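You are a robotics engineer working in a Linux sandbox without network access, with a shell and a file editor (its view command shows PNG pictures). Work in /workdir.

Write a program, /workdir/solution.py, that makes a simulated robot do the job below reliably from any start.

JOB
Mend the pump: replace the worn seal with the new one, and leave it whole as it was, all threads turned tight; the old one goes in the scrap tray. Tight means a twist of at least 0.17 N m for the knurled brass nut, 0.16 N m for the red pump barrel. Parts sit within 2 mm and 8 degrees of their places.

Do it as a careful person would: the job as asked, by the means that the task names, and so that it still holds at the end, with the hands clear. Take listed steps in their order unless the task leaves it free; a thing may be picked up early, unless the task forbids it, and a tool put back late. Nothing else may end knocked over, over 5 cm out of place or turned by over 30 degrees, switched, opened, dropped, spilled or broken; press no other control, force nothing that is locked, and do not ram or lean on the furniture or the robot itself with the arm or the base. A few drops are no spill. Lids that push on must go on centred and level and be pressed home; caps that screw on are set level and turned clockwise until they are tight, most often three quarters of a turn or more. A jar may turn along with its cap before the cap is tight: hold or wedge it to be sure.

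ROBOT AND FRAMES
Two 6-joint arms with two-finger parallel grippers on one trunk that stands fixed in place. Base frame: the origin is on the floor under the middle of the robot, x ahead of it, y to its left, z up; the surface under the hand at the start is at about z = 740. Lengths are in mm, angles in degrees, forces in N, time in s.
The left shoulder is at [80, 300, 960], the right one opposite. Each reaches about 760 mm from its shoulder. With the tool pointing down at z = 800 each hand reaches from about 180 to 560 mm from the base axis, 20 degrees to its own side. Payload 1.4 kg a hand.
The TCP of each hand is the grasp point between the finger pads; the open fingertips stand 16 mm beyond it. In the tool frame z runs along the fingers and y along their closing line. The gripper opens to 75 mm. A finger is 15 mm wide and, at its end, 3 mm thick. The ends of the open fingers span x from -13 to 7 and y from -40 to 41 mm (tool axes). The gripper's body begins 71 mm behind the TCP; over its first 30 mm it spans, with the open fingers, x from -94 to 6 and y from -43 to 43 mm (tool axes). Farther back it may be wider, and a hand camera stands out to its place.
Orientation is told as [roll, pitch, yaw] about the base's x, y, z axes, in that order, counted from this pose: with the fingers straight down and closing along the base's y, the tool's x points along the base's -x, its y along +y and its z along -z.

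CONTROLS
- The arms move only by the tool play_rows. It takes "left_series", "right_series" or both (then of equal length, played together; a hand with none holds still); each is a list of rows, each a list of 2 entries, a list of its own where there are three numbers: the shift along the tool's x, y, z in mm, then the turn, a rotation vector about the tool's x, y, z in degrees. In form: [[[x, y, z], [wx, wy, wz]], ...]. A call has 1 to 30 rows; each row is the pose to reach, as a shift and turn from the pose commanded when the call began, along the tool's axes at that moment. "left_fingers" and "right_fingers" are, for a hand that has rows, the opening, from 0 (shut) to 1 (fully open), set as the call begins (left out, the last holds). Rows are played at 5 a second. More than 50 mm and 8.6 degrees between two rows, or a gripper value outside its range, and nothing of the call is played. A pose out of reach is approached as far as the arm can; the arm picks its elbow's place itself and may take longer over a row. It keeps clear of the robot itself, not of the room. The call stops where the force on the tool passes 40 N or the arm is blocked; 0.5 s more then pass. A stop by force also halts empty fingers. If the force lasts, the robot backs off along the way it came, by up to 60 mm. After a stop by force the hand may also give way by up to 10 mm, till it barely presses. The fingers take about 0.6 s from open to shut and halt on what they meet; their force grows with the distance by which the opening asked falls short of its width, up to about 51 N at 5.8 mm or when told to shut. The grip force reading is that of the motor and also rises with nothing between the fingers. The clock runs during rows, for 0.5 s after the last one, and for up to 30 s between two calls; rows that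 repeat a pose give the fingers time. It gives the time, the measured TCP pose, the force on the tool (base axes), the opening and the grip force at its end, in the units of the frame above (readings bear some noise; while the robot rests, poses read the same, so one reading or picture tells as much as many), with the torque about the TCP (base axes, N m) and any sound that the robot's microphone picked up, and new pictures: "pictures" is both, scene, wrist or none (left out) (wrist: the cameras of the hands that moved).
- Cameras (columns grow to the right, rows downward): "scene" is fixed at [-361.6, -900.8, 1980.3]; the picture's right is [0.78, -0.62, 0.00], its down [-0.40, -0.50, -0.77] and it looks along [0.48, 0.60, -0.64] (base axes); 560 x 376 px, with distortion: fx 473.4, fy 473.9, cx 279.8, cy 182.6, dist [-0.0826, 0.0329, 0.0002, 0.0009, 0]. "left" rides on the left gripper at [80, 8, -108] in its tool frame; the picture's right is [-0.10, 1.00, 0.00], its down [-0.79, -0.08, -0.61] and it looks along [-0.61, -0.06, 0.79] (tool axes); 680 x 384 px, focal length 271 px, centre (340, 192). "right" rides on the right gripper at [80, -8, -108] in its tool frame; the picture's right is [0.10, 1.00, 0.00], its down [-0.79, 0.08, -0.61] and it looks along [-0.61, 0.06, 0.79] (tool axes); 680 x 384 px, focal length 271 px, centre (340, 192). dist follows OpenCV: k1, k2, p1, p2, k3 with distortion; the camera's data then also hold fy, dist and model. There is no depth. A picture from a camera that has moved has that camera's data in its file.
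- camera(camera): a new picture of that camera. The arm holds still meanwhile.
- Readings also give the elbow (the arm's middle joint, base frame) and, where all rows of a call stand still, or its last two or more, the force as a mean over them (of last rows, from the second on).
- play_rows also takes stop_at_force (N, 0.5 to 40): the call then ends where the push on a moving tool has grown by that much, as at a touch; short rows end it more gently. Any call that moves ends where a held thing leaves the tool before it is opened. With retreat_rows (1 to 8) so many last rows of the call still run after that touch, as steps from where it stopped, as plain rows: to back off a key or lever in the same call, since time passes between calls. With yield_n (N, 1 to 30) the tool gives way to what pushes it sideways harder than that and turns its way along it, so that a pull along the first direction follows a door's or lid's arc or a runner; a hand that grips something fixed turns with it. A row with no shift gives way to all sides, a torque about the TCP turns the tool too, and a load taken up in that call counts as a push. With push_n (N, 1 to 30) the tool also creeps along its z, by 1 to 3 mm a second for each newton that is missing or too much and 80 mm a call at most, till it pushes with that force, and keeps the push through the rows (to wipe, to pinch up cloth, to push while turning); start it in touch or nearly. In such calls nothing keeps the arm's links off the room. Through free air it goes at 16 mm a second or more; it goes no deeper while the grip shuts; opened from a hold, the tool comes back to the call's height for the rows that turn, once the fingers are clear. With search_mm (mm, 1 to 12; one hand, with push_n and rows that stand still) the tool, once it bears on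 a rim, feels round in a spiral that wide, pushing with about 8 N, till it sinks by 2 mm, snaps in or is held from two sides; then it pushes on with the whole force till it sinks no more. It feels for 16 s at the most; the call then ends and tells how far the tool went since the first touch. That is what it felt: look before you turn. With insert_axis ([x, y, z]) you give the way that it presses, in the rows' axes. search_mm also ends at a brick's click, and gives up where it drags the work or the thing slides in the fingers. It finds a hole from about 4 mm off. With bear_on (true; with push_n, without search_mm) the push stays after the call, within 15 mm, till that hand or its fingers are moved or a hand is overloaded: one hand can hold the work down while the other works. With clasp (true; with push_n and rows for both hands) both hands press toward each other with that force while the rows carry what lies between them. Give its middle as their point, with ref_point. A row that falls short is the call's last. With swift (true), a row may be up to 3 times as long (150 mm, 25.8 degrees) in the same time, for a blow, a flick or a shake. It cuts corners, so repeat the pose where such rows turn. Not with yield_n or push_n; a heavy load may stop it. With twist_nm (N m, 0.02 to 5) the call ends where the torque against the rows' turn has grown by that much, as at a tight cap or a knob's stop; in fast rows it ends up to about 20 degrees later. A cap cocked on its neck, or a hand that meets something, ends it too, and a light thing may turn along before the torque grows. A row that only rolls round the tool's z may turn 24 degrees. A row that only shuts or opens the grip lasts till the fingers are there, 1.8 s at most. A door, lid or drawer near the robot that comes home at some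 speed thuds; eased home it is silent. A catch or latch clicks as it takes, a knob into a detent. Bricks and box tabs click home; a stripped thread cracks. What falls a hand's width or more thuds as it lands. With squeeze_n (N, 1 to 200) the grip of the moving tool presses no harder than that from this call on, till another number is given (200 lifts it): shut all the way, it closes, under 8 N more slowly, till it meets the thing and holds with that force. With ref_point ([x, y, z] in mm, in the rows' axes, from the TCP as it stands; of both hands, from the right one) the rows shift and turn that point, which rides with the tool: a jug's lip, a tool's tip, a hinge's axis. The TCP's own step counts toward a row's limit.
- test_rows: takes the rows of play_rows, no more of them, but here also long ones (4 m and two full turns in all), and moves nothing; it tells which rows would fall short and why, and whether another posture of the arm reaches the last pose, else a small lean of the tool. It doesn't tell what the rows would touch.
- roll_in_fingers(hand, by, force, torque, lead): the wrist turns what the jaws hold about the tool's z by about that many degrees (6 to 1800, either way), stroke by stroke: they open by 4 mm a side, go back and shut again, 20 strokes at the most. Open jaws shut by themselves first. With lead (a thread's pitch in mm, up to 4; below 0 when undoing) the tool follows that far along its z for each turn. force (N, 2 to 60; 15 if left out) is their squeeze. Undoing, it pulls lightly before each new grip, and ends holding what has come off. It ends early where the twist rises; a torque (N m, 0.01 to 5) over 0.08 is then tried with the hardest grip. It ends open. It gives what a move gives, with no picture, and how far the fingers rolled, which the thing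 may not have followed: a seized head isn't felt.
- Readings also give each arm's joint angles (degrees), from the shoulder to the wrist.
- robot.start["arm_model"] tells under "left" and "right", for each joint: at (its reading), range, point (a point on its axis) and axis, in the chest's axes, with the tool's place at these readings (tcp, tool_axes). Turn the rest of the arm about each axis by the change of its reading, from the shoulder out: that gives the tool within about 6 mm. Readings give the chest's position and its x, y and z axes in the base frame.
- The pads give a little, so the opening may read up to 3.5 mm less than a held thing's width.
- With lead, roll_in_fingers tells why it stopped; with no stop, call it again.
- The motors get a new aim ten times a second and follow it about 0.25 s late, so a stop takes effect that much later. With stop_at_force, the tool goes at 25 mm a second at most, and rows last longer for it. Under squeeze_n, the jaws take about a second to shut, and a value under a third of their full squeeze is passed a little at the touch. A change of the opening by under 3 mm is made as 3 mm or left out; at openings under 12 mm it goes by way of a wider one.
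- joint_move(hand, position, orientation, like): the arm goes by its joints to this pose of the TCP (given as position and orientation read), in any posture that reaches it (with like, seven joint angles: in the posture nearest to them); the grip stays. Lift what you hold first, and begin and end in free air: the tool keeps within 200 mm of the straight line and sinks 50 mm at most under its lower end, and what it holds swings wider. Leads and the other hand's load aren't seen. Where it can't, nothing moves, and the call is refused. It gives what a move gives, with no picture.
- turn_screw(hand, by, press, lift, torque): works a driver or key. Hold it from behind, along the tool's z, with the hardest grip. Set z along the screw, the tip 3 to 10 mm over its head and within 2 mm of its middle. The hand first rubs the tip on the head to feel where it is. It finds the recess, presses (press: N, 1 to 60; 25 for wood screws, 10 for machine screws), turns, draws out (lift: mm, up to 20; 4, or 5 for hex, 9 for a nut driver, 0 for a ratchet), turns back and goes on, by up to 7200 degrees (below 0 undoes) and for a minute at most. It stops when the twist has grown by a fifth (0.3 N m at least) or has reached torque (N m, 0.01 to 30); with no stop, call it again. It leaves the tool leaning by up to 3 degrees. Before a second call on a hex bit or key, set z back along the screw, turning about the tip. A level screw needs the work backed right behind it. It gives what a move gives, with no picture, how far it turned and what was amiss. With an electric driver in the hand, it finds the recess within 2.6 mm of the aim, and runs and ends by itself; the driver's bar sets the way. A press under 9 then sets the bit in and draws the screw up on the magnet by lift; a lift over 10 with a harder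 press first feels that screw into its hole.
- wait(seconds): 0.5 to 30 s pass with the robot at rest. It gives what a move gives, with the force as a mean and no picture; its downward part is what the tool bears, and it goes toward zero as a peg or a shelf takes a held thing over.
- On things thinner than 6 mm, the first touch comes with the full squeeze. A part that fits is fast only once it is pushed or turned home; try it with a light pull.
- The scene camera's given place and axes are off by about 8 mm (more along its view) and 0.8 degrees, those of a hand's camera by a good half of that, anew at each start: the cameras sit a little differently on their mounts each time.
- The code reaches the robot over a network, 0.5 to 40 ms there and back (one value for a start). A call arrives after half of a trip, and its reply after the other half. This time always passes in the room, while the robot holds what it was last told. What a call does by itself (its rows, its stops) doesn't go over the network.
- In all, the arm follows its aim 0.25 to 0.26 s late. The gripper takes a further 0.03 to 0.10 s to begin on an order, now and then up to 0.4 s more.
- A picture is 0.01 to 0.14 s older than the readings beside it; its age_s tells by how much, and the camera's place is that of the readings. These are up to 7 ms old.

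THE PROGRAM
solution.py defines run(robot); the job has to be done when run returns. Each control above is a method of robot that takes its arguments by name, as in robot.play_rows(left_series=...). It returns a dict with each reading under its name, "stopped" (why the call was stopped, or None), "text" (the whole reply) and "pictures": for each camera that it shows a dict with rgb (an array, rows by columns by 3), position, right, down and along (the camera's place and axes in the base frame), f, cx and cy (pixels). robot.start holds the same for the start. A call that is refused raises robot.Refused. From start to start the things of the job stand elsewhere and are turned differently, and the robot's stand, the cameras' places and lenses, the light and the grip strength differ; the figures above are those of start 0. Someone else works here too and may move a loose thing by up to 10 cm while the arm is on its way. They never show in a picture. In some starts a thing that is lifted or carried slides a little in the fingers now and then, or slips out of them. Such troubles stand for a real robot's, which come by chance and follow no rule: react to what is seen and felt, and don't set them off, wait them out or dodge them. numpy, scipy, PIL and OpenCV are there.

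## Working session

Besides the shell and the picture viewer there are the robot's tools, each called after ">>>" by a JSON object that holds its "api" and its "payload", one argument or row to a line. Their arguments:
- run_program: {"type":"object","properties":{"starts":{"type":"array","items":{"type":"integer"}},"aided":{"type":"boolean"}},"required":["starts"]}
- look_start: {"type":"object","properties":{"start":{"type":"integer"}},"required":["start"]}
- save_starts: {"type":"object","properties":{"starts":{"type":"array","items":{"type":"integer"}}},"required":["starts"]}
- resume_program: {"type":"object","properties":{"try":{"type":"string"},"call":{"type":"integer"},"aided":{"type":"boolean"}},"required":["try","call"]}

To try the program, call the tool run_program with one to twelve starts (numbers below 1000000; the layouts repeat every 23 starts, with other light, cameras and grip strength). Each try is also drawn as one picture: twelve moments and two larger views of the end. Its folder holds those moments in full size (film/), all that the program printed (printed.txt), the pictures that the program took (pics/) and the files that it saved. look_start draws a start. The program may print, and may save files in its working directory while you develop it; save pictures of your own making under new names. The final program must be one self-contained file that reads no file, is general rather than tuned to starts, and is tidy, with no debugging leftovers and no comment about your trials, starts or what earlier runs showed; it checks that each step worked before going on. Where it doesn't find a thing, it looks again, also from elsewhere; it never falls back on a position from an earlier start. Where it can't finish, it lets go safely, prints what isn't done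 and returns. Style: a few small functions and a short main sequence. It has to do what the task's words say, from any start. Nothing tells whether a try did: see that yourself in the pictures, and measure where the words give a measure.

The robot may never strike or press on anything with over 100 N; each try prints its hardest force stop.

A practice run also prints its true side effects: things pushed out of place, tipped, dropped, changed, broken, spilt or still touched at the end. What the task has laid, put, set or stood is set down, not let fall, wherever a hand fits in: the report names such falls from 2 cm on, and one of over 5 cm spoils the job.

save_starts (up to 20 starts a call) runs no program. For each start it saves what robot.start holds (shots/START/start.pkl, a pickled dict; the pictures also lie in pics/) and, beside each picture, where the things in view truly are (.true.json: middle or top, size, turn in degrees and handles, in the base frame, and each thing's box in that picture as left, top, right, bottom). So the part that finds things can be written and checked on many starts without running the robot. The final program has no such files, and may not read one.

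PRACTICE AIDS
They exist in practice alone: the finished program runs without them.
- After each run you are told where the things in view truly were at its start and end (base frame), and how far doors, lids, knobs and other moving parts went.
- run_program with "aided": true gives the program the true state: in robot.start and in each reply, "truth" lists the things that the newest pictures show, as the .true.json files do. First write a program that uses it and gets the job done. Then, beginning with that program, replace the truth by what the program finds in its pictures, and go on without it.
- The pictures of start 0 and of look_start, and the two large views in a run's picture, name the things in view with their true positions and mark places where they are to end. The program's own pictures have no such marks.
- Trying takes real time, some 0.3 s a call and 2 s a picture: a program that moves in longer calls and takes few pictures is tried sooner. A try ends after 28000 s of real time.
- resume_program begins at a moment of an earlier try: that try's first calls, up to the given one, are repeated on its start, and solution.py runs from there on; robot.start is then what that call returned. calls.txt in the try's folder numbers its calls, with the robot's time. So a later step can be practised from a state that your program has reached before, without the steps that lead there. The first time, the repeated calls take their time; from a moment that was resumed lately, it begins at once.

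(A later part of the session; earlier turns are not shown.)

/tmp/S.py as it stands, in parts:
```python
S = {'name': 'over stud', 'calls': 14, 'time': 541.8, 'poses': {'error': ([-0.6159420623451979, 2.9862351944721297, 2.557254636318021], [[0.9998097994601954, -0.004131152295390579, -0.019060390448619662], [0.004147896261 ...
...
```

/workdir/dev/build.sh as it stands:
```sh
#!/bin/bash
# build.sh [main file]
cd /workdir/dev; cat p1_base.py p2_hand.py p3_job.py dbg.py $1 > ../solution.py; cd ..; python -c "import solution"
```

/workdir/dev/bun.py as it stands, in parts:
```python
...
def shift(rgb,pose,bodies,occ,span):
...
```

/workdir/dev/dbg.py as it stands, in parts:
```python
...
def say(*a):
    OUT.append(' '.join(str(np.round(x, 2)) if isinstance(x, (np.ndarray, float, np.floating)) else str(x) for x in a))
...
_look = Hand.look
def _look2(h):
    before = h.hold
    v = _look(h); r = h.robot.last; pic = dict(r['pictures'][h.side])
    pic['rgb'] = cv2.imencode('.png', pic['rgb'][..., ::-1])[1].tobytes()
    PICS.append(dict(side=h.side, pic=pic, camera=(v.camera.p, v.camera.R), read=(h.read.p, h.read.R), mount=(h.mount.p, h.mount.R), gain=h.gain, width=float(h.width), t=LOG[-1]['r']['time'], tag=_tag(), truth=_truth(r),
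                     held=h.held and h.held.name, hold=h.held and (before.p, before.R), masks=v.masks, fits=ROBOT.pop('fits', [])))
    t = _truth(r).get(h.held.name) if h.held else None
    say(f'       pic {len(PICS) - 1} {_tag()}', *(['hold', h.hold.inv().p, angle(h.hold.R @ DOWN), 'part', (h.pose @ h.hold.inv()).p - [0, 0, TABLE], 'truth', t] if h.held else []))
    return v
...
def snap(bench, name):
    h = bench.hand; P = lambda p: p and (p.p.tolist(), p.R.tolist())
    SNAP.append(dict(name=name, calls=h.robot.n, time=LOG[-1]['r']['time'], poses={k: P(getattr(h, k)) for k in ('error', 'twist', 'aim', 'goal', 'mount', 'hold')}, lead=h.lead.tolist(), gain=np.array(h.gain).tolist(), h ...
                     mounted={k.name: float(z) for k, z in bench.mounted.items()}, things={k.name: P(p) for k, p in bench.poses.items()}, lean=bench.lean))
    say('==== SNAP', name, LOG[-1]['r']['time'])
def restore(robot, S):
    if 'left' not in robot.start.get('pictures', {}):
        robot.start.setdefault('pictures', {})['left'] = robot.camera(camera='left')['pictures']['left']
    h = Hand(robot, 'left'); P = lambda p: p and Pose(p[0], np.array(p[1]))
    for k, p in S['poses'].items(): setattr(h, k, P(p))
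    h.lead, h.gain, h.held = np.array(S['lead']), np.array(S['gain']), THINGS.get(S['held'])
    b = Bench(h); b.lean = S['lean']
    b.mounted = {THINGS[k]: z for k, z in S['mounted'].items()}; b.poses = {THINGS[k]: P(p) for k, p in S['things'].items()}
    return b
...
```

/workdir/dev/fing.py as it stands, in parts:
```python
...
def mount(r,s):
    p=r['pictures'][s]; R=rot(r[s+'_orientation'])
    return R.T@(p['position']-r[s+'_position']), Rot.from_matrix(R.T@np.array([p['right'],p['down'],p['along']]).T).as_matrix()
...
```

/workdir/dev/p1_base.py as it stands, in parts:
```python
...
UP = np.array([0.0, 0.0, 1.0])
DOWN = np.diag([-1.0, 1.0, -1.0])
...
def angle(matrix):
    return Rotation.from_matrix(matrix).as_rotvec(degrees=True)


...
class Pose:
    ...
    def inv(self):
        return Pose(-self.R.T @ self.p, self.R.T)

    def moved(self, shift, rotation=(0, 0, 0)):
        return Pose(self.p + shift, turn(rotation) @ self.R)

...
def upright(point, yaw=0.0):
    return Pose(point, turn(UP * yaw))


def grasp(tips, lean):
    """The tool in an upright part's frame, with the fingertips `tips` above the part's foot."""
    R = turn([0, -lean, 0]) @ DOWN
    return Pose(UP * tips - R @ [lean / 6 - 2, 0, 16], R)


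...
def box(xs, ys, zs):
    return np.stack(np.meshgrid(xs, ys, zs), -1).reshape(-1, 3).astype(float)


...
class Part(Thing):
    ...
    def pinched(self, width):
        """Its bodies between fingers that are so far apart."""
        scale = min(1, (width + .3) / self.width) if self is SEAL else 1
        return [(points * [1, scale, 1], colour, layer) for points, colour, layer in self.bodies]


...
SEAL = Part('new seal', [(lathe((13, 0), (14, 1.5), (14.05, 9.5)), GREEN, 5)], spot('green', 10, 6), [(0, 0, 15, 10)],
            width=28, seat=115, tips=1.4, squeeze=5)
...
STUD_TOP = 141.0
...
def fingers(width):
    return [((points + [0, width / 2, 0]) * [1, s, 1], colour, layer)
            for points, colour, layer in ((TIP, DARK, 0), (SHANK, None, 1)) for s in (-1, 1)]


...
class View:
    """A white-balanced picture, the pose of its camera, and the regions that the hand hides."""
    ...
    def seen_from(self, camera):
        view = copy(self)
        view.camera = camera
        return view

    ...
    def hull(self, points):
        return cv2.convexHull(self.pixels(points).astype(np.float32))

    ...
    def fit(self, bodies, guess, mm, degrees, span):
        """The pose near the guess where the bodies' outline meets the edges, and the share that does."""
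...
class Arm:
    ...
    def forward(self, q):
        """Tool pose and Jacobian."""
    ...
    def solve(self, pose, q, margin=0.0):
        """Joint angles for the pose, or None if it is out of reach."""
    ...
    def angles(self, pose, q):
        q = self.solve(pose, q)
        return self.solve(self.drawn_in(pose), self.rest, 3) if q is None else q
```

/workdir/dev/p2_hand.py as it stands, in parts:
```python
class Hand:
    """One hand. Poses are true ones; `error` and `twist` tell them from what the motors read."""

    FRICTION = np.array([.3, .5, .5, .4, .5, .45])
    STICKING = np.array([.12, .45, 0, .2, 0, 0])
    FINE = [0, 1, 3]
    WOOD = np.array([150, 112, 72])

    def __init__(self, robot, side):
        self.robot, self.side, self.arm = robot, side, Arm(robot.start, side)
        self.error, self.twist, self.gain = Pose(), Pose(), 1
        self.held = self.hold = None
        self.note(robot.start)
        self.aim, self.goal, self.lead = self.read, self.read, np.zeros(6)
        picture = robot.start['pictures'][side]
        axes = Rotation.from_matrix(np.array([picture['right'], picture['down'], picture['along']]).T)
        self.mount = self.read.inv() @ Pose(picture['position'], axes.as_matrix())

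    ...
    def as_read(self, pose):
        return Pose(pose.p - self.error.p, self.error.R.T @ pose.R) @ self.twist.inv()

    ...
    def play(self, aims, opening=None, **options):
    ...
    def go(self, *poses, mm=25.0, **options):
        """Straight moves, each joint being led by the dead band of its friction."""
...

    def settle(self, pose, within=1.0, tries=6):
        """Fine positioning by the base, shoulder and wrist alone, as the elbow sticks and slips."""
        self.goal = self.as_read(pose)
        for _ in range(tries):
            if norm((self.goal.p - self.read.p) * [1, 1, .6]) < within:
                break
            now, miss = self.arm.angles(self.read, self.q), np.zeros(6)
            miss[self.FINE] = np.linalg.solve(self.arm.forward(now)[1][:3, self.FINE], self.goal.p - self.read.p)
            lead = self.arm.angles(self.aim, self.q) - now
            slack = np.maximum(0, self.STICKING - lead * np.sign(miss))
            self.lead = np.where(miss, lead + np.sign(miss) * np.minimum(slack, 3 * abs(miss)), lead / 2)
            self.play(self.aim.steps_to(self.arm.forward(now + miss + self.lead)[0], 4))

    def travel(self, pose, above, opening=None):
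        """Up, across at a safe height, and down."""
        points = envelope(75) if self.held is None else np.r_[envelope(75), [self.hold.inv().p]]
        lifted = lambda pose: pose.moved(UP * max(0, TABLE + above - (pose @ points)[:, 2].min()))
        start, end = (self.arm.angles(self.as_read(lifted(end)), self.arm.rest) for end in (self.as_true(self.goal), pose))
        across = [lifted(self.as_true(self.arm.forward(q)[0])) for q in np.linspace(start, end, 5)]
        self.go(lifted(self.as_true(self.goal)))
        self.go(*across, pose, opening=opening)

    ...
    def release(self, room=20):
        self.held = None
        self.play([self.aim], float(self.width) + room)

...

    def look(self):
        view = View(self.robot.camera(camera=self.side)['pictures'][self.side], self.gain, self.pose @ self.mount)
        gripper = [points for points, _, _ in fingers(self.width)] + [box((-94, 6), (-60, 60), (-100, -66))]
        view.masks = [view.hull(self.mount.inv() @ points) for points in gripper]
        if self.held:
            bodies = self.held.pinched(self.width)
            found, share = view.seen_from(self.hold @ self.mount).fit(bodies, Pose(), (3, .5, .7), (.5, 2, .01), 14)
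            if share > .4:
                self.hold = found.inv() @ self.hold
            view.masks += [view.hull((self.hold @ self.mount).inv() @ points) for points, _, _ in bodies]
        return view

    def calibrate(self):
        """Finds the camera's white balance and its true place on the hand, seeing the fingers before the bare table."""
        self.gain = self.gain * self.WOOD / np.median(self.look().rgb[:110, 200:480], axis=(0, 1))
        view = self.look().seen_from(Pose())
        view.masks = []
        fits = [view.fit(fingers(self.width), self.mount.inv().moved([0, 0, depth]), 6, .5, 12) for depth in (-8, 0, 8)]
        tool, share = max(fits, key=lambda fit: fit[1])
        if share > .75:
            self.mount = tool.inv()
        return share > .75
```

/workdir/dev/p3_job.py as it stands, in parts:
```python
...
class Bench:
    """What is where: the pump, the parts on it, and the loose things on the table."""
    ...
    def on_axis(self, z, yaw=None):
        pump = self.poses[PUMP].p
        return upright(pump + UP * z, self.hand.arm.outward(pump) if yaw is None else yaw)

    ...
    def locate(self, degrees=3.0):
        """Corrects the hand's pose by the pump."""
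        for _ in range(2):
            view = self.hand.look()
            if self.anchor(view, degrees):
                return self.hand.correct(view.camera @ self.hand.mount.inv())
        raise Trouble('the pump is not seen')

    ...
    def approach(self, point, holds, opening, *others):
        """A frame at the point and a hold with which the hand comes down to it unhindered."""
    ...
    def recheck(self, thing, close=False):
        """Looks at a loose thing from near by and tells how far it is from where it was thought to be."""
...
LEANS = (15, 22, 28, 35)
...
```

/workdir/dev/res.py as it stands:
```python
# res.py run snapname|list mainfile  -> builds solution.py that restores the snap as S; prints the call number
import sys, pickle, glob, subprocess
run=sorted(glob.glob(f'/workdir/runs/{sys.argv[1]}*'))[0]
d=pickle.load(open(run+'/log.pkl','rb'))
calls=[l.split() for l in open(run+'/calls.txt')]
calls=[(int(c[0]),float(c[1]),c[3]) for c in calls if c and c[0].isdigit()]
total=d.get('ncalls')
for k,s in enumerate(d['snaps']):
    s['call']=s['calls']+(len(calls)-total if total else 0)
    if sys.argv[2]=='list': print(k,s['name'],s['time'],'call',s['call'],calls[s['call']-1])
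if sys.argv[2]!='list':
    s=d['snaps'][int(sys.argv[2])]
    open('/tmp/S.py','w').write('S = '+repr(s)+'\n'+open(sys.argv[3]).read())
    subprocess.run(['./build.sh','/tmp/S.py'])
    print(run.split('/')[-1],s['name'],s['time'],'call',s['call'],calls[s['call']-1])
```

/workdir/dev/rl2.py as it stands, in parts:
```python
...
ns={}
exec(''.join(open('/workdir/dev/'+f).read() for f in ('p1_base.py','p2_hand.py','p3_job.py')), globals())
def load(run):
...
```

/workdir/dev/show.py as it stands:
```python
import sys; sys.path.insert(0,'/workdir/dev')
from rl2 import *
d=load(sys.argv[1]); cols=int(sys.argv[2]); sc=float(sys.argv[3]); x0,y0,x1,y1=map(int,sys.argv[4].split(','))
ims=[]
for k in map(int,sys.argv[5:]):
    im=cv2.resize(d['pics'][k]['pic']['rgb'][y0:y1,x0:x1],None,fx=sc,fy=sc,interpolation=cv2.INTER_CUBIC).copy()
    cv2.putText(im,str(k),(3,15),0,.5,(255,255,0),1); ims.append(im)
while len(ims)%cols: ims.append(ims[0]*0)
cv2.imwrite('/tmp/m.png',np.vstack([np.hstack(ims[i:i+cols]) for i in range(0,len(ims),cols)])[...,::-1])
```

View /tmp/m.png

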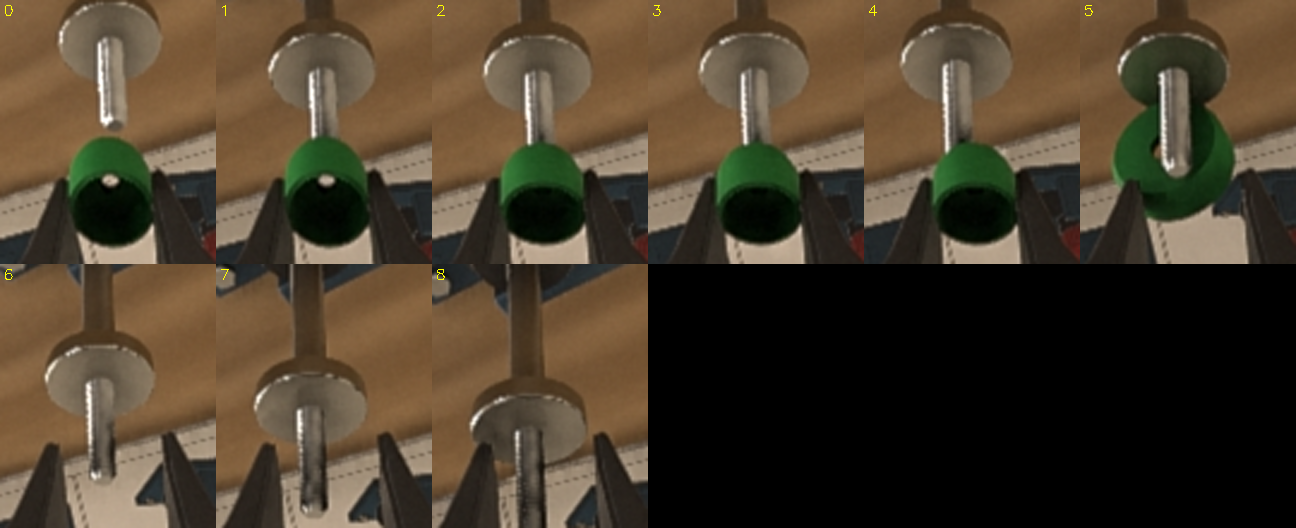

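```bash
cd /workdir/dev && cat > e16.py <<'E'
def main(robot):
    bench = restore(robot, S); hand = bench.hand; arm = hand.arm
    rng = np.random.default_rng(0)
    base = bench.on_axis(STUD_TOP + 30) @ hand.hold
    hand.go(base)
    FS = np.array([.3, 1.0, .8, .6, .6, .4])
    for name, amp, n, period in (('all1.5', FS * 1.5, 12, 1), ('all2.5', FS * 2.5, 14, 1), ('wrist2', FS * [0, 0, 0, 2, 2, 0], 10, 1), ('slow1.3', FS * 1.3, 16, 2), ('alt', FS * 2 * [1, 1, -1, 1, 1, 1], 14, 1)):
        M = []
        for trial in range(7):
            goal = hand.as_read(base.moved(rng.uniform(-4, 4, 3)))
            q = arm.angles(goal, hand.q)
            rows = [arm.forward(q + amp * (1 - k / n) * (-1) ** (k // period))[0] for k in range(n + 1)]
            hand.goal = goal; hand.play(rows)
            now = arm.angles(hand.read, hand.q)
            if name == 'wrist2' : M.append(np.r_[(now - q), 0, 0, 0])
            else: M.append(np.r_[now - q, (hand.read.p - goal.p) @ bench.on_axis(0).R])
            if trial % 2 == 0 and name != 'wrist2': bench.locate(1)
        M = np.array(M); say('RESULT', name, 'mean', M.mean(0), 'sd', M.std(0))
E
python res.py 018 1 e16.py
```

```text
018_start1 over stud 541.8 call 266 (266, 541.8, 'camera')
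```

>>> {"api": "resume_program", "payload": {
  "try": "018_start1",
  "call": 266,
  "aided": true
}}

```text
start 1: the program ran to its end; ended at 565 s after 13 calls; force stops 0; side effects: pp seal is still touched; picture: runs/020_start1/film.png
truly, at the start (base frame, mm): new seal middle [538.0, 7.0, 745.0], turned -40.0 degrees; red pump barrel middle [477.0, 105.0, 854.0], turned -90.0 degrees; scrap top [358.0, -49.0, 744.0], turned 162.0 degrees; brush wheel middle [437.0, -290.0, 756.0], turned -75.0 degrees; front orange clip middle [432.0, -433.0, 776.0], turned to 80.0 degrees (shut 0.0, open 80.0); brush wheel middle [517.0, -300.0, 756.0], turned -84.0 degrees; paddle wheel middle [512.0, -235.0, 756.0], turned -100.0 degrees; black handle middle [470.0, -180.0, 751.0], turned -86.0 degrees; blue cleaner tub middle [461.0, -425.0, 764.0], turned -90.0 degrees; back orange clip middle [512.0, -433.0, 776.0], turned to 80.0 degrees (shut 0.0, open 80.0); yellow sponge middle [437.0, -550.0, 767.0], turned -76.0 degrees; scrap tray middle [358.0, -49.0, 751.0], turned 162.0 degrees; leaflet middle [726.0, -425.0, 873.0], turned -90.0 degrees; clear cleaner lid middle [517.0, -615.0, 758.0], turned -87.0 degrees; leaflet middle [739.0, 32.0, 873.0], turned -96.0 degrees
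truly, at the end (base frame, mm): new seal middle [477.0, 105.0, 907.0], turned -39.0 degrees; white spreader middle [319.0, 190.0, 748.0], turned -92.0 degrees; knurled brass nut middle [300.0, 111.0, 744.0], turned -125.0 degrees; red pump barrel middle [393.0, 369.0, 804.0], turned 62.0 degrees; worn seal middle [362.0, -47.0, 749.0], turned -122.0 degrees; scrap top [358.0, -49.0, 744.0], turned 162.0 degrees; front orange clip middle [432.0, -433.0, 776.0], turned to 80.0 degrees (shut 0.0, open 80.0); brush wheel middle [437.0, -290.0, 756.0], turned -75.0 degrees; blue cleaner tub middle [461.0, -425.0, 764.0], turned -90.0 degrees; scrap tray middle [358.0, -49.0, 751.0], turned 162.0 degrees; back orange clip middle [512.0, -433.0, 776.0], turned to 80.0 degrees (shut 0.0, open 80.0); yellow sponge middle [437.0, -550.0, 767.0], turned -76.0 degrees; leaflet middle [739.0, 32.0, 873.0], turned -96.0 degrees; brush wheel middle [517.0, -300.0, 756.0], turned -84.0 degrees; paddle wheel middle [512.0, -235.0, 756.0], turned -100.0 degrees; black handle middle [470.0, -180.0, 751.0], turned -86.0 degrees
truly, parts that move: front orange clip turns from 0 (shut) to 80 (open) degrees: 80 at the start, 80 to 80 on the way, 80 at the end; back orange clip turns from 0 (shut) to 80 (open) degrees: 80 at the start, 80 to 80 on the way, 80 at the end
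_run)(spy)
         ~~~~~~~~~~~~~~~~~~~~~~~~~~~~~~~^^^^^
  File "solution.py", line 876, in main
    hand.goal = goal; hand.play(rows)
                      ~~~~~~~~~^^^^^^
  File "solution.py", line 392, in play
    self.note(self.robot.play_rows(**options))
              ~~~~~~~~~~~~~~~~~~~~^^^^^^^^^^^
  File "solution.py", line 800, in f
    s.n += 1; s.last = getattr(s.r, k)(**kw); return s.last
                       ~~~~~~~~~~~~~~~^^^^^^
           ~~~~~~~~~~~~^^
Refused: row 2 steps farther than a row can; nothing moved

real 22 cpu 1 pics 4 last []
```

```bash
cd /workdir/runs; r=$(ls -d 0* | tail -1); echo $r; grep "RESULT\|  error" $r/trace.txt | cut -c1-200; grep -v "  pic\|  fit\|  error" $r/trace.txt | sed -n 3,8p | cut -c1-9,33-150
```

```text
020_start1
         error [-0.2   3.59  2.89] [-0.1  -1.07  0.28] true [478.   107.36 923.99]
         error [-0.69  2.98  2.92] [-0.13 -1.04  0.25] true [478.31 108.35 926.03]
         error [0.22 4.6  2.61] [-0.12 -1.05  0.52] true [481.12 106.57 927.12]
         error [0.2  4.15 2.58] [-0.14 -1.01  0.39] true [476.5  107.32 921.49]
RESULT all1.5 mean [-0.13  0.24  0.12 -0.1  -0.04 -0.02 -0.3   0.97 -2.4 ] sd [0.07 0.16 0.13 0.19 0.06 0.08 0.7  0.71 1.01]
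 545.7 l   p=[477.6 106.8 923.7] o=[ -0.2 -23.1 -24.7] miss=[ 0.9 -1.6  1. ] F=[1.8, -1.5, 0.3] Tz=0.06 w=16.8 g=10.2 part=[478
 549.0 l   p=[473.  110.7 929.4] o=[ -0.3 -23.  -24.5] miss=[ 0.5 -1.2  2.3] F=[0.1, 0.5, -0.3] Tz=-0.01 w=16.8 g=10.2 part=[47
 552.2 l   p=[478.8 109.  926. ] o=[ -0.3 -23.2 -24.7] miss=[-0.6 -0.1  2.7] F=[2.6, -1.8, 1.0] Tz=0.01 w=16.8 g=10.0 part=[480
 555.4 l   p=[480.6 109.2 923.4] o=[ -0.3 -23.2 -24.8] miss=[0.2 0.3 1. ] F=[0.8, -0.9, 0.2] Tz=0.01 w=16.8 g=10.5 part=[483.  
 558.6 l   p=[480.2 105.  927.4] o=[ -0.2 -22.9 -24.7] miss=[-0.  -1.7  2.8] F=[3.8, -0.8, 0.5] Tz=0.01 w=16.8 g=9.6 part=[482.
 561.9 l   p=[475.9 111.2 924.7] o=[ -0.1 -23.1 -24.7] miss=[-1.2 -1.3  4. ] F=[1.7, -1.7, 1.7] Tz=0.08 w=16.8 g=10.7 part=[478
```

```bash
cd /workdir/dev && cat > e16.py <<'E'
def main(robot):
    bench = restore(robot, S); hand = bench.hand; arm = hand.arm
    rng = np.random.default_rng(0)
    base = bench.on_axis(STUD_TOP + 30) @ hand.hold
    hand.go(base)
    FS = np.array([.3, 1.0, .8, .6, .6, .4])
    for name, amp, n, period in (('wrist2', FS * [0, 0, 0, 2, 2, 0], 10, 1), ('wrist3.5', FS * [0, 0, 0, 3.5, 3.5, 0], 12, 1), ('wrist1.5slow', FS * [0, 0, 0, 1.5, 1.5, 0], 14, 2), ('alt', FS * 2 * [1, 1, -1, 1, 1, 1], 14, 1)):
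        M = []
        for trial in range(9):
            goal = hand.as_read(base.moved(rng.uniform(-3, 3, 3)))
            if name.startswith('wrist'):
                q = arm.angles(hand.read, hand.q); J = arm.forward(q)[1]
                q[3:5] += np.linalg.solve(J[:2, 3:5], (goal.p - hand.read.p)[:2])
            else: q = arm.angles(goal, hand.q)
            rows = [arm.forward(q + amp * (1 - k / n) * (-1) ** (k // period))[0] for k in range(n + 1)]
            hand.goal = goal; hand.play(rows)
            now = arm.angles(hand.read, hand.q)
            bench.locate(1)
            M.append(np.r_[(now - q)[:5], (hand.read.p - goal.p) @ bench.on_axis(0).R, (hand.read.p - goal.p + hand.error.p) @ bench.on_axis(0).R])
        M = np.array(M); say('RESULT', name, '\n mean', M.mean(0), '\n sd  ', M.std(0))
E
python res.py 018 1 e16.py
```

```text
018_start1 over stud 541.8 call 266 (266, 541.8, 'camera')
```

>>> {"api": "resume_program", "payload": {
  "try": "018_start1",
  "call": 266,
  "aided": true
}}

```text
start 1: the program ran to its end; ended at 664 s after 73 calls; force stops 0; side effects: pp seal is still touched; picture: runs/021_start1/film.png
truly, at the start (base frame, mm): new seal middle [538.0, 7.0, 745.0], turned -40.0 degrees; red pump barrel middle [477.0, 105.0, 854.0], turned -90.0 degrees; scrap top [358.0, -49.0, 744.0], turned 162.0 degrees; brush wheel middle [437.0, -290.0, 756.0], turned -75.0 degrees; front orange clip middle [432.0, -433.0, 776.0], turned to 80.0 degrees (shut 0.0, open 80.0); brush wheel middle [517.0, -300.0, 756.0], turned -84.0 degrees; paddle wheel middle [512.0, -235.0, 756.0], turned -100.0 degrees; black handle middle [470.0, -180.0, 751.0], turned -86.0 degrees; blue cleaner tub middle [461.0,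 -425.0, 764.0], turned -90.0 degrees; back orange clip middle [512.0, -433.0, 776.0], turned to 80.0 degrees (shut 0.0, open 80.0); yellow sponge middle [437.0, -550.0, 767.0], turned -76.0 degrees; scrap tray middle [358.0, -49.0, 751.0], turned 162.0 degrees; leaflet middle [726.0, -425.0, 873.0], turned -90.0 degrees; clear cleaner lid middle [517.0, -615.0, 758.0], turned -87.0 degrees; leaflet middle [739.0, 32.0, 873.0], turned -96.0 degrees
truly, at the end (base frame, mm): new seal middle [478.0, 105.0, 913.0], turned -39.0 degrees; white spreader middle [319.0, 190.0, 748.0], turned -92.0 degrees; knurled brass nut middle [300.0, 111.0, 744.0], turned -125.0 degrees; red pump barrel middle [393.0, 369.0, 804.0], turned 62.0 degrees; worn seal middle [362.0, -47.0, 749.0], turned -122.0 degrees; scrap top [358.0, -49.0, 744.0], turned 162.0 degrees; front orange clip middle [432.0, -433.0, 776.0], turned to 80.0 degrees (shut 0.0, open 80.0); brush wheel middle [437.0, -290.0, 756.0], turned -75.0 degrees; blue cleaner tub middle [461.0, -425.0, 764.0], turned -90.0 degrees; back orange clip middle [512.0, -433.0, 776.0], turned to 80.0 degrees (shut 0.0, open 80.0); scrap tray middle [358.0, -49.0, 751.0], turned 162.0 degrees; yellow sponge middle [437.0, -550.0, 767.0], turned -76.0 degrees; brush wheel middle [517.0, -300.0, 756.0], turned -84.0 degrees; leaflet middle [739.0, 32.0, 873.0], turned -96.0 degrees; paddle wheel middle [512.0, -235.0, 756.0], turned -100.0 degrees; black handle middle [470.0, -180.0, 751.0], turned -86.0 degrees
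truly, parts that move: front orange clip turns from 0 (shut) to 80 (open) degrees: 80 at the start, 80 to 80 on the way, 80 at the end; back orange clip turns from 0 (shut) to 80 (open) degrees: 80 at the start, 80 to 80 on the way, 80 at the end
real 120 cpu 4 pics 36 last []
```

```bash
cd /workdir/runs; r=$(ls -d 0* | tail -1); echo $r; grep -A2 "RESULT" $r/trace.txt | cut -c1-200
```

```text
021_start1
RESULT wrist2 
 mean [ 0.01  0.01  0.03 -0.06  0.02  0.12  0.02 -6.08 -1.62  3.04 -3.25] 
 sd   [0.06 0.06 0.15 0.11 0.11 0.46 0.35 2.47 0.48 0.54 2.49]
--
RESULT wrist3.5 
 mean [-0.    0.    0.07 -0.07  0.06 -0.04  0.2  -8.89 -1.9   2.9  -5.95] 
 sd   [0.04 0.07 0.1  0.17 0.07 0.43 0.32 2.32 0.43 0.21 2.29]
--
RESULT wrist1.5slow 
 mean [ -0.01  -0.     0.06  -0.01   0.03  -0.25   0.17 -11.63  -2.04   2.93  -8.65] 
 sd   [0.05 0.06 0.11 0.19 0.09 0.55 0.21 2.65 0.63 0.31 2.65]
--
RESULT alt 
 mean [-0.09  0.24  0.09  0.    0.06 -0.6   0.95 -2.38 -2.34  4.15  0.41] 
 sd   [0.05 0.09 0.12 0.06 0.04 0.37 0.42 0.77 0.5  0.66 0.71]
```

```bash
cd /workdir/dev && python - <<'E'
s=open('p2_hand.py').read()
a=s.index("    def settle("); b=s.index("    def travel(")
s=s[:a]+'''    def shiver(self, q, amplitude):
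        """Comes to the joint angles with a fading shiver, which frees the joints from their friction."""
        self.play([self.arm.forward(q + amplitude * (1 - k / 12) * (-1) ** k)[0] for k in range(13)])

    def settle(self, pose, within=1.5):
        """Fine positioning by all joints; it needs a few millimetres of room all round."""
        self.goal, self.lead = self.as_read(pose), np.zeros(6)
        q = self.arm.angles(self.goal, self.q)
        for _ in range(3):
            if norm(self.goal.p - self.read.p) < within:
                break
            self.shiver(q + self.sag, self.SHIVER)
            self.sag = np.clip(self.sag + .7 * (q - self.arm.angles(self.read, self.q)), -.6, .6)

    def trim(self, shift, vigour=1.0):
        """Moves the held part's foot by a few millimetres: sideways by the wrist, down by the shoulder."""
        q = self.arm.angles(self.read, self.q)
        tool, jacobian = self.arm.forward(q)
        at_foot = jacobian[:3] + np.radians(np.cross(jacobian[3:].T, tool.R @ self.hold.inv().p)).T
        q[self.FINE] += np.linalg.solve(at_foot[:, self.FINE], shift)
        self.goal, self.lead = self.arm.forward(q)[0], self.FRICTION * [0, shift[2] < 0, 0, 0, 0, 0]
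        self.shiver(q + self.lead, self.SHIVER * [0, 0, 0, vigour, vigour, 0])

'''+s[b:]
s=s.replace("""    FRICTION = np.array([.3, .5, .5, .4, .5, .45])
    STICKING = np.array([.12, .45, 0, .2, 0, 0])
    FINE = [0, 1, 3]
""","""    FRICTION = np.array([.3, .6, .5, .4, .5, .45])
    SHIVER = np.array([.6, 2, -1.6, 1.5, 1.5, .8])
    FINE = [1, 3, 4]
""")
s=s.replace("self.aim, self.goal, self.lead = self.read, self.read, np.zeros(6)\n        picture","self.aim, self.goal, self.lead, self.sag = self.read, self.read, np.zeros(6), np.zeros(6)\n        picture")
a=s.index("    def look("); b=s.index("    def calibrate(")
s=s[:a]+'''    def look(self, fresh=False):
        """A new view. It also tells how a freshly taken part is held, and whether a carried one has slid."""
        view = View(self.robot.camera(camera=self.side)['pictures'][self.side], self.gain, self.pose @ self.mount)
        gripper = [points for points, _, _ in fingers(self.width)] + [box((-94, 6), (-60, 60), (-100, -66))]
        view.masks = [view.hull(self.mount.inv() @ points) for points in gripper]
        if self.held:
            bodies = self.held.pinched(self.width)
            mm, degrees = ((4, .5, .05), (.01, 1, .01)) if fresh else ((2, .5, 1), (.01, 3, .01))
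            found, share = view.seen_from(self.hold @ self.mount).fit(bodies, Pose(), mm, degrees, 14)
            if share > .4 and (fresh or norm(found.p) > 1.6 or norm(angle(found.R)) > 4):
                self.hold = found.inv() @ self.hold
            view.masks += [view.hull((self.hold @ self.mount).inv() @ points) for points, _, _ in bodies]
        return view

'''+s[b:]
open('p2_hand.py','w').write(s)
s=open('dbg.py').read()
s=s.replace("def _look2(h):","def _look2(h, **kw):").replace("v = _look(h);","v = _look(h, **kw);")
s=s.replace("lead=h.lead.tolist(), gain","lead=h.lead.tolist(), sag=h.sag.tolist(), gain").replace("    b = Bench(h);","    h.sag = np.array(S.get('sag', np.zeros(6)))\n    b = Bench(h);")
open('dbg.py','w').write(s)
E
cat > e17.py <<'E'
def main(robot):
    bench = restore(robot, S); hand = bench.hand; part = SEAL; opening = 46
    bench.poses[part] = upright([538.7, 10.8, 744])
    frame, hold = bench.approach(bench.poses[part].p, [grasp(part.tips, l) for l in LEANS], opening, part)
    over = lambda z: Pose(bench.poses[part].p + UP * z, frame.R)
    bench.travel(over(25) @ hold, opening); bench.recheck(part, close=True)
    hand.settle(over(18) @ hold); bench.recheck(part, close=True)
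    hand.go(over(-6) @ hold, mm=4)
    for sq in (1, 1.5, 2, 1):
        hand.play([hand.aim], 0, squeeze_n=sq); hand.play([hand.aim] * 4)
        hand.play([hand.aim] * 3, 36, squeeze_n=200)
    for w in (25.5, 25.5, 25.5):
        hand.play([hand.aim] * 3, 36); hand.play([hand.aim] * 3, w)
    seen = over(0).inv() @ hand.pose
    hand.held, hand.hold = part, grasp(1.4, -angle(seen.R @ DOWN)[1])
    hand.look(fresh=True)
    hand.go(over(50) @ hold, mm=12); hand.look(fresh=True); del bench.poses[part]
    snap(bench, 'lifted')
    bench.travel(bench.on_axis(STUD_TOP + 16) @ hand.hold)
    bench.locate(1)
    hand.settle(bench.on_axis(STUD_TOP + 14) @ hand.hold)
    snap(bench, 'over stud')
    def off():
        bench.locate(1)
        o = (hand.pose @ hand.hold.inv()).p - bench.on_axis(STUD_TOP).p
        say('   OFFSET', o @ bench.on_axis(0).R); return o
    o = off()
    hand.trim(-o + UP * 4); o = off()
    for k in range(5):
        if norm(o[:2]) < .5: break
        hand.trim(-o * [1, 1, 0]); o = off()
    snap(bench, 'aimed')
    hand.trim(-o - UP * 3, .6); o = off()
    if o[2] < -2:
        hand.trim(-o - UP * 12, .6); o = off()
        hand.go(bench.on_axis(110) @ hand.hold, mm=4); off()
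        hand.release(14); hand.go(bench.on_axis(150) @ hand.hold, mm=8); bench.mounted[SEAL] = 115; bench.locate(1)
        snap(bench, 'seal on')
E
python res.py 014 8 e17.py
```

```text
014_start1 stripped 525.3 call 252 (252, 525.3, 'play_rows')
```

>>> {"api": "resume_program", "payload": {
  "try": "014_start1",
  "call": 252,
  "aided": true
}}

```text
start 1: the program ran to its end; ended at 580 s after 38 calls; force stops 0; side effects: pp seal is still touched; picture: runs/022_start1/film.png
truly, at the start (base frame, mm): new seal middle [538.0, 7.0, 745.0], turned -40.0 degrees; red pump barrel middle [477.0, 105.0, 854.0], turned -90.0 degrees; scrap top [358.0, -49.0, 744.0], turned 162.0 degrees; brush wheel middle [437.0, -290.0, 756.0], turned -75.0 degrees; front orange clip middle [432.0, -433.0, 776.0], turned to 80.0 degrees (shut 0.0, open 80.0); brush wheel middle [517.0, -300.0, 756.0], turned -84.0 degrees; paddle wheel middle [512.0, -235.0, 756.0], turned -100.0 degrees; black handle middle [470.0, -180.0, 751.0], turned -86.0 degrees; blue cleaner tub middle [461.0, -425.0, 764.0], turned -90.0 degrees; back orange clip middle [512.0, -433.0, 776.0], turned to 80.0 degrees (shut 0.0, open 80.0); yellow sponge middle [437.0, -550.0, 767.0], turned -76.0 degrees; scrap tray middle [358.0, -49.0, 751.0], turned 162.0 degrees; leaflet middle [726.0, -425.0, 873.0], turned -90.0 degrees; clear cleaner lid middle [517.0, -615.0, 758.0], turned -87.0 degrees; leaflet middle [739.0, 32.0, 873.0], turned -96.0 degrees
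truly, at the end (base frame, mm): new seal middle [478.0, 104.0, 884.0], turned -41.0 degrees; white spreader middle [319.0, 190.0, 748.0], turned -92.0 degrees; knurled brass nut middle [300.0, 111.0, 744.0], turned -125.0 degrees; red pump barrel middle [393.0, 369.0, 804.0], turned 62.0 degrees; worn seal middle [362.0, -47.0, 749.0], turned -122.0 degrees; scrap top [358.0, -49.0, 744.0], turned 162.0 degrees; front orange clip middle [432.0, -433.0, 776.0], turned to 80.0 degrees (shut 0.0, open 80.0); brush wheel middle [437.0, -290.0, 756.0], turned -75.0 degrees; blue cleaner tub middle [461.0, -425.0, 764.0], turned -90.0 degrees; scrap tray middle [358.0, -49.0, 751.0], turned 162.0 degrees; back orange clip middle [512.0, -433.0, 776.0], turned to 80.0 degrees (shut 0.0, open 80.0); leaflet middle [739.0, 32.0, 873.0], turned -96.0 degrees; yellow sponge middle [437.0, -550.0, 767.0], turned -76.0 degrees; brush wheel middle [517.0, -300.0, 756.0], turned -84.0 degrees; paddle wheel middle [512.0, -235.0, 756.0], turned -100.0 degrees; black handle middle [470.0, -180.0, 751.0], turned -86.0 degrees
truly, parts that move: front orange clip turns from 0 (shut) to 80 (open) degrees: 80 at the start, 80 to 80 on the way, 80 at the end; back orange clip turns from 0 (shut) to 80 (open) degrees: 80 at the start, 80 to 80 on the way, 80 at the end
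real 45 cpu 1 pics 8 last aimed
```

```bash
cd /workdir/dev; cat > tr.sh <<'E'
#!/bin/bash
# tr.sh [run] : compact trace
r=$(ls -d /workdir/runs/${1:-0}* | tail -1)
grep -v "   search\|   error\|fit anchor\|fit calib" $r/trace.txt | sed -E 's/ +/ /g; s/\[ /[/g; s/ \]/]/g; s/<[a-z_]+<[a-z_]+ p=/ p=/; s/ l / /' | cut -c1-${2:-190}
E
chmod +x tr.sh; ./tr.sh; n=$(./tr.sh | grep -c " pic "); python show.py $(ls ../runs | tail -1) 6 2.4 295,85,385,195 $(seq 2 $((n-1)))
```

```text
 525.3 restore p=[361.1 -45.8 821.9] o=[-0.3 -13.3 -52.4] miss=[0. 0. 0.] F=[3.1, -3.6, -4.6] Tz=0.02 w=39.4 g=0.1
 526.8 go p=[360.6 -42. 909.8] o=[0.1 -14.4 -49.9] miss=[-0.1 -1.5 5.2] F=[0.6, 0.1, -2.8] Tz=0.0 w=39.4 g=0.2
 530.5 go p=[534.1 11.3 787.8] o=[-0.2 -22.2 -15.8] miss=[0.3 0.7 -1.9] F=[3.7, -3.1, 1.7] Tz=0.01 w=46.0 g=0.0
 pic 0 recheck
 fit recheck 0.97 d [0.44 -0.1 -0.45] [0.11 0.49 0.]
 533.8 shiver<settle p=[534.5 13.1 775.4] o=[0.2 -21.7 -16.] miss=[0.4 -1.2 3.] F=[0.8, -0.4, -0.3] Tz=-0.01 w=46.0 g=0.1
 536.9 shiver<settle p=[534.5 12.8 777.3] o=[0.1 -21.8 -16.1] miss=[0.4 -0.9 1.1] F=[1.4, -1.0, -0.5] Tz=0.02 w=46.0 g=0.1
 pic 1 recheck
 fit recheck 0.98 d [-1.12 -2.02 0.7] [0.17 0.34 0.]
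 538.8 go p=[534.8 10.8 760.1] o=[-0.1 -22.3 -16.1] miss=[-1. -0.9 -5.] F=[-1.6, 2.4, 3.2] Tz=-0.05 w=46.0 g=0.1
 541.3 p=[536. 10. 760.1] o=[-0.3 -22.6 -16.] miss=[-2.2 -0.1 -5.] F=[2.9, -2.4, 4.2] Tz=-0.01 w=23.8 g=1.9
 542.6 p=[536. 10. 760.] o=[-0.3 -22.6 -16.] miss=[-2.2 -0.1 -4.9] F=[2.9, -2.3, 3.9] Tz=-0.02 w=23.8 g=2.1
 544.0 p=[535.9 8.1 760.6] o=[-0.6 -22.6 -15.9] miss=[-2.1 1.8 -5.5] F=[4.4, -2.7, 2.4] Tz=0.01 w=35.9 g=0.1
 545.7 p=[536. 8.5 760.6] o=[-0.3 -22.8 -16.] miss=[-2.2 1.4 -5.5] F=[-0.2, -0.5, 2.9] Tz=0.02 w=23.4 g=2.3
 547.1 p=[536.2 8.7 760.] o=[-0.3 -22.7 -16.] miss=[-2.4 1.2 -4.9] F=[-3.5, 1.9, 2.9] Tz=-0.02 w=23.4 g=2.1
 548.4 p=[536.1 8.1 760.4] o=[-0.5 -22.6 -16.] miss=[-2.3 1.8 -5.3] F=[-3.4, 1.7, 3.0] Tz=-0.01 w=36.3 g=0.0
 549.6 p=[536.6 9.4 760.1] o=[-0.4 -22.6 -15.7] miss=[-2.8 0.5 -5.] F=[-10.5, 6.5, 4.4] Tz=-0.08 w=21.8 g=2.2
 550.9 p=[536.2 8.5 760.] o=[-0.4 -22.6 -15.9] miss=[-2.4 1.4 -4.9] F=[-4.0, 3.5, 3.2] Tz=-0.05 w=22.2 g=3.4
 552.3 p=[535.4 6.2 760.4] o=[-0.9 -22.7 -15.9] miss=[-1.6 3.7 -5.3] F=[-4.4, 3.0, 2.8] Tz=-0.02 w=36.3 g=0.0
 554.1 p=[536.2 7.9 760.2] o=[-0.1 -22.9 -16.] miss=[-2.4 2. -5.1] F=[-2.6, 1.5, 2.2] Tz=0.03 w=23.4 g=1.8
 555.5 p=[536.3 7.9 760.2] o=[-0.2 -22.9 -16.] miss=[-2.5 2. -5.1] F=[-4.4, 1.9, 3.2] Tz=-0.04 w=23.4 g=2.3
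 556.8 p=[535.8 6.6 760.] o=[-0.4 -22.8 -16.] miss=[-2. 3.3 -4.9] F=[-4.4, 2.0, 2.3] Tz=0.03 w=36.3 g=0.1
 557.9 p=[535.8 6.6 760.] o=[-0.4 -22.8 -16.] miss=[-2. 3.3 -4.9] F=[-4.8, 2.5, 2.6] Tz=-0.01 w=36.3 g=0.1
 559.3 p=[536.4 8.3 760.1] o=[-0.2 -22.9 -16.1] miss=[-2.6 1.6 -5.] F=[0.7, -1.1, 3.7] Tz=-0.01 w=25.4 g=1.3
 560.6 p=[536.3 7.2 760.4] o=[-0.3 -22.9 -16.1] miss=[-2.5 2.7 -5.3] F=[-2.2, 2.2, 2.8] Tz=-0.04 w=35.5 g=0.0
 561.8 p=[536.5 7.8 760.2] o=[-0.1 -23. -16.] miss=[-2.7 2.1 -5.1] F=[2.0, 0.2, 2.8] Tz=-0.09 w=25.7 g=0.7
 562.9 p=[537. 10.4 760.2] o=[0.6 -22.9 -16.2] miss=[-3.2 -0.5 -5.1] F=[0.3, -0.3, 4.6] Tz=-0.02 w=35.5 g=0.0
 564.2 p=[536.7 9.3 760.2] o=[0.2 -22.9 -16.1] miss=[-2.9 0.6 -5.1] F=[-4.1, 2.5, 2.4] Tz=0.0 w=25.7 g=1.2
 fit look 1.0 d [-3.43 0.03 -0.] [-0. 0.67 0.]
 pic 2 hold [5.52 0.03 15.96] [0. -23.54 -0.] part [537.79 9.11 3.35] truth ([539.0, 7.0, 745.0], -32.0, 0)
 565.9 go p=[533. 12.4 803.3] o=[0.7 -21.3 -16.2] miss=[0.8 -2.5 7.8] F=[0.1, -0.1, -3.1] Tz=0.01 w=25.7 g=0.9 part=[533.7 12.5 46.4]
 fit look 0.95 d [-0.87 -0.01 -0.02] [0. 1.33 -0.]
 pic 3 hold [6.32 0.02 15.63] [0. -24.87 0.] part [532.84 12.69 46.43] truth ([534.0, 10.0, 786.0], -31.0, 2)
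==== SNAP lifted 565.9
 567.5 go p=[519.2 21.8 908.3] o=[0.7 -21.2 -16.3] miss=[-0.7 -2.4 6.8] F=[-2.7, 1.3, -2.6] Tz=0.0 w=25.7 g=1.2 part=[519. 22.1 151.4]
 569.7 go p=[477.8 106.9 909.2] o=[-0.1 -24.2 -24.7] miss=[0.2 -0.5 4.6] F=[5.6, -3.1, 0.9] Tz=0.08 w=25.7 g=1.8 part=[478.4 106.7 152.4]
 fit look 0.98 d [0.65 -0.06 -3.58] [-0. -0.02 -0.]
 pic 4 locate hold [7.24 -0.04 19.15] [0. -24.85 -0.] part [478.93 106.34 148.78] truth ([478.0, 101.0, 891.0], -40.0, 1)
 573.0 shiver<settle p=[476.6 106.6 915.1] o=[0. -24.8 -25.] miss=[0.9 0.2 0.4] F=[2.3, -1.3, 0.4] Tz=0.02 w=25.7 g=1.2 part=[477.9 106. 154.6]
==== SNAP over stud 573.0
 fit look 0.9 d [1.02 -0. -2.51] [-0. 0.21 -0.]
 pic 5 locate<off hold [7.37 -0.04 21.86] [0. -25.07 -0.] part [478.83 105.54 152.14] truth ([479.0, 104.0, 894.0], -40.0, 2)
 OFFSET [0.32 -0.06 11.07]
 576.2 shiver<trim p=[476.6 107. 907.3] o=[-0.1 -24. -25.] miss=[0.2 0.2 0.6] F=[-0.9, 0.8, 0.4] Tz=0.01 w=25.7 g=0.8 part=[478.5 106. 144.3]
 fit look 0.98 d [1.07 -0.09 -0.7] [-0. -1.1 -0.]
 pic 6 locate<off hold [7.37 -0.04 21.86] [0. -25.07 -0.] part [478.54 106. 144.34] truth ([479.0, 104.0, 887.0], -40.0, 1)
 OFFSET [-0.17 -0.05 3.85]
==== SNAP aimed 576.2
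 579.5 shiver<trim p=[477. 106.7 902.1] o=[-0.1 -23.7 -25.] miss=[-0.1 0.4 -1.1] F=[-5.1, 1.8, -0.3] Tz=-0.06 w=25.7 g=1.9 part=[478.8 105.7 139.1]
 fit look 0.89 d [0.68 -0.11 1.21] [0. 10.32 -0.]
 pic 7 locate<off hold [6.25 -0.15 21.05] [0. -35.39 0.] part [479.44 105.35 140.33] truth ([478.0, 104.0, 884.0], -41.0, 12)
 OFFSET [1.22 0.02 -0.94]
```

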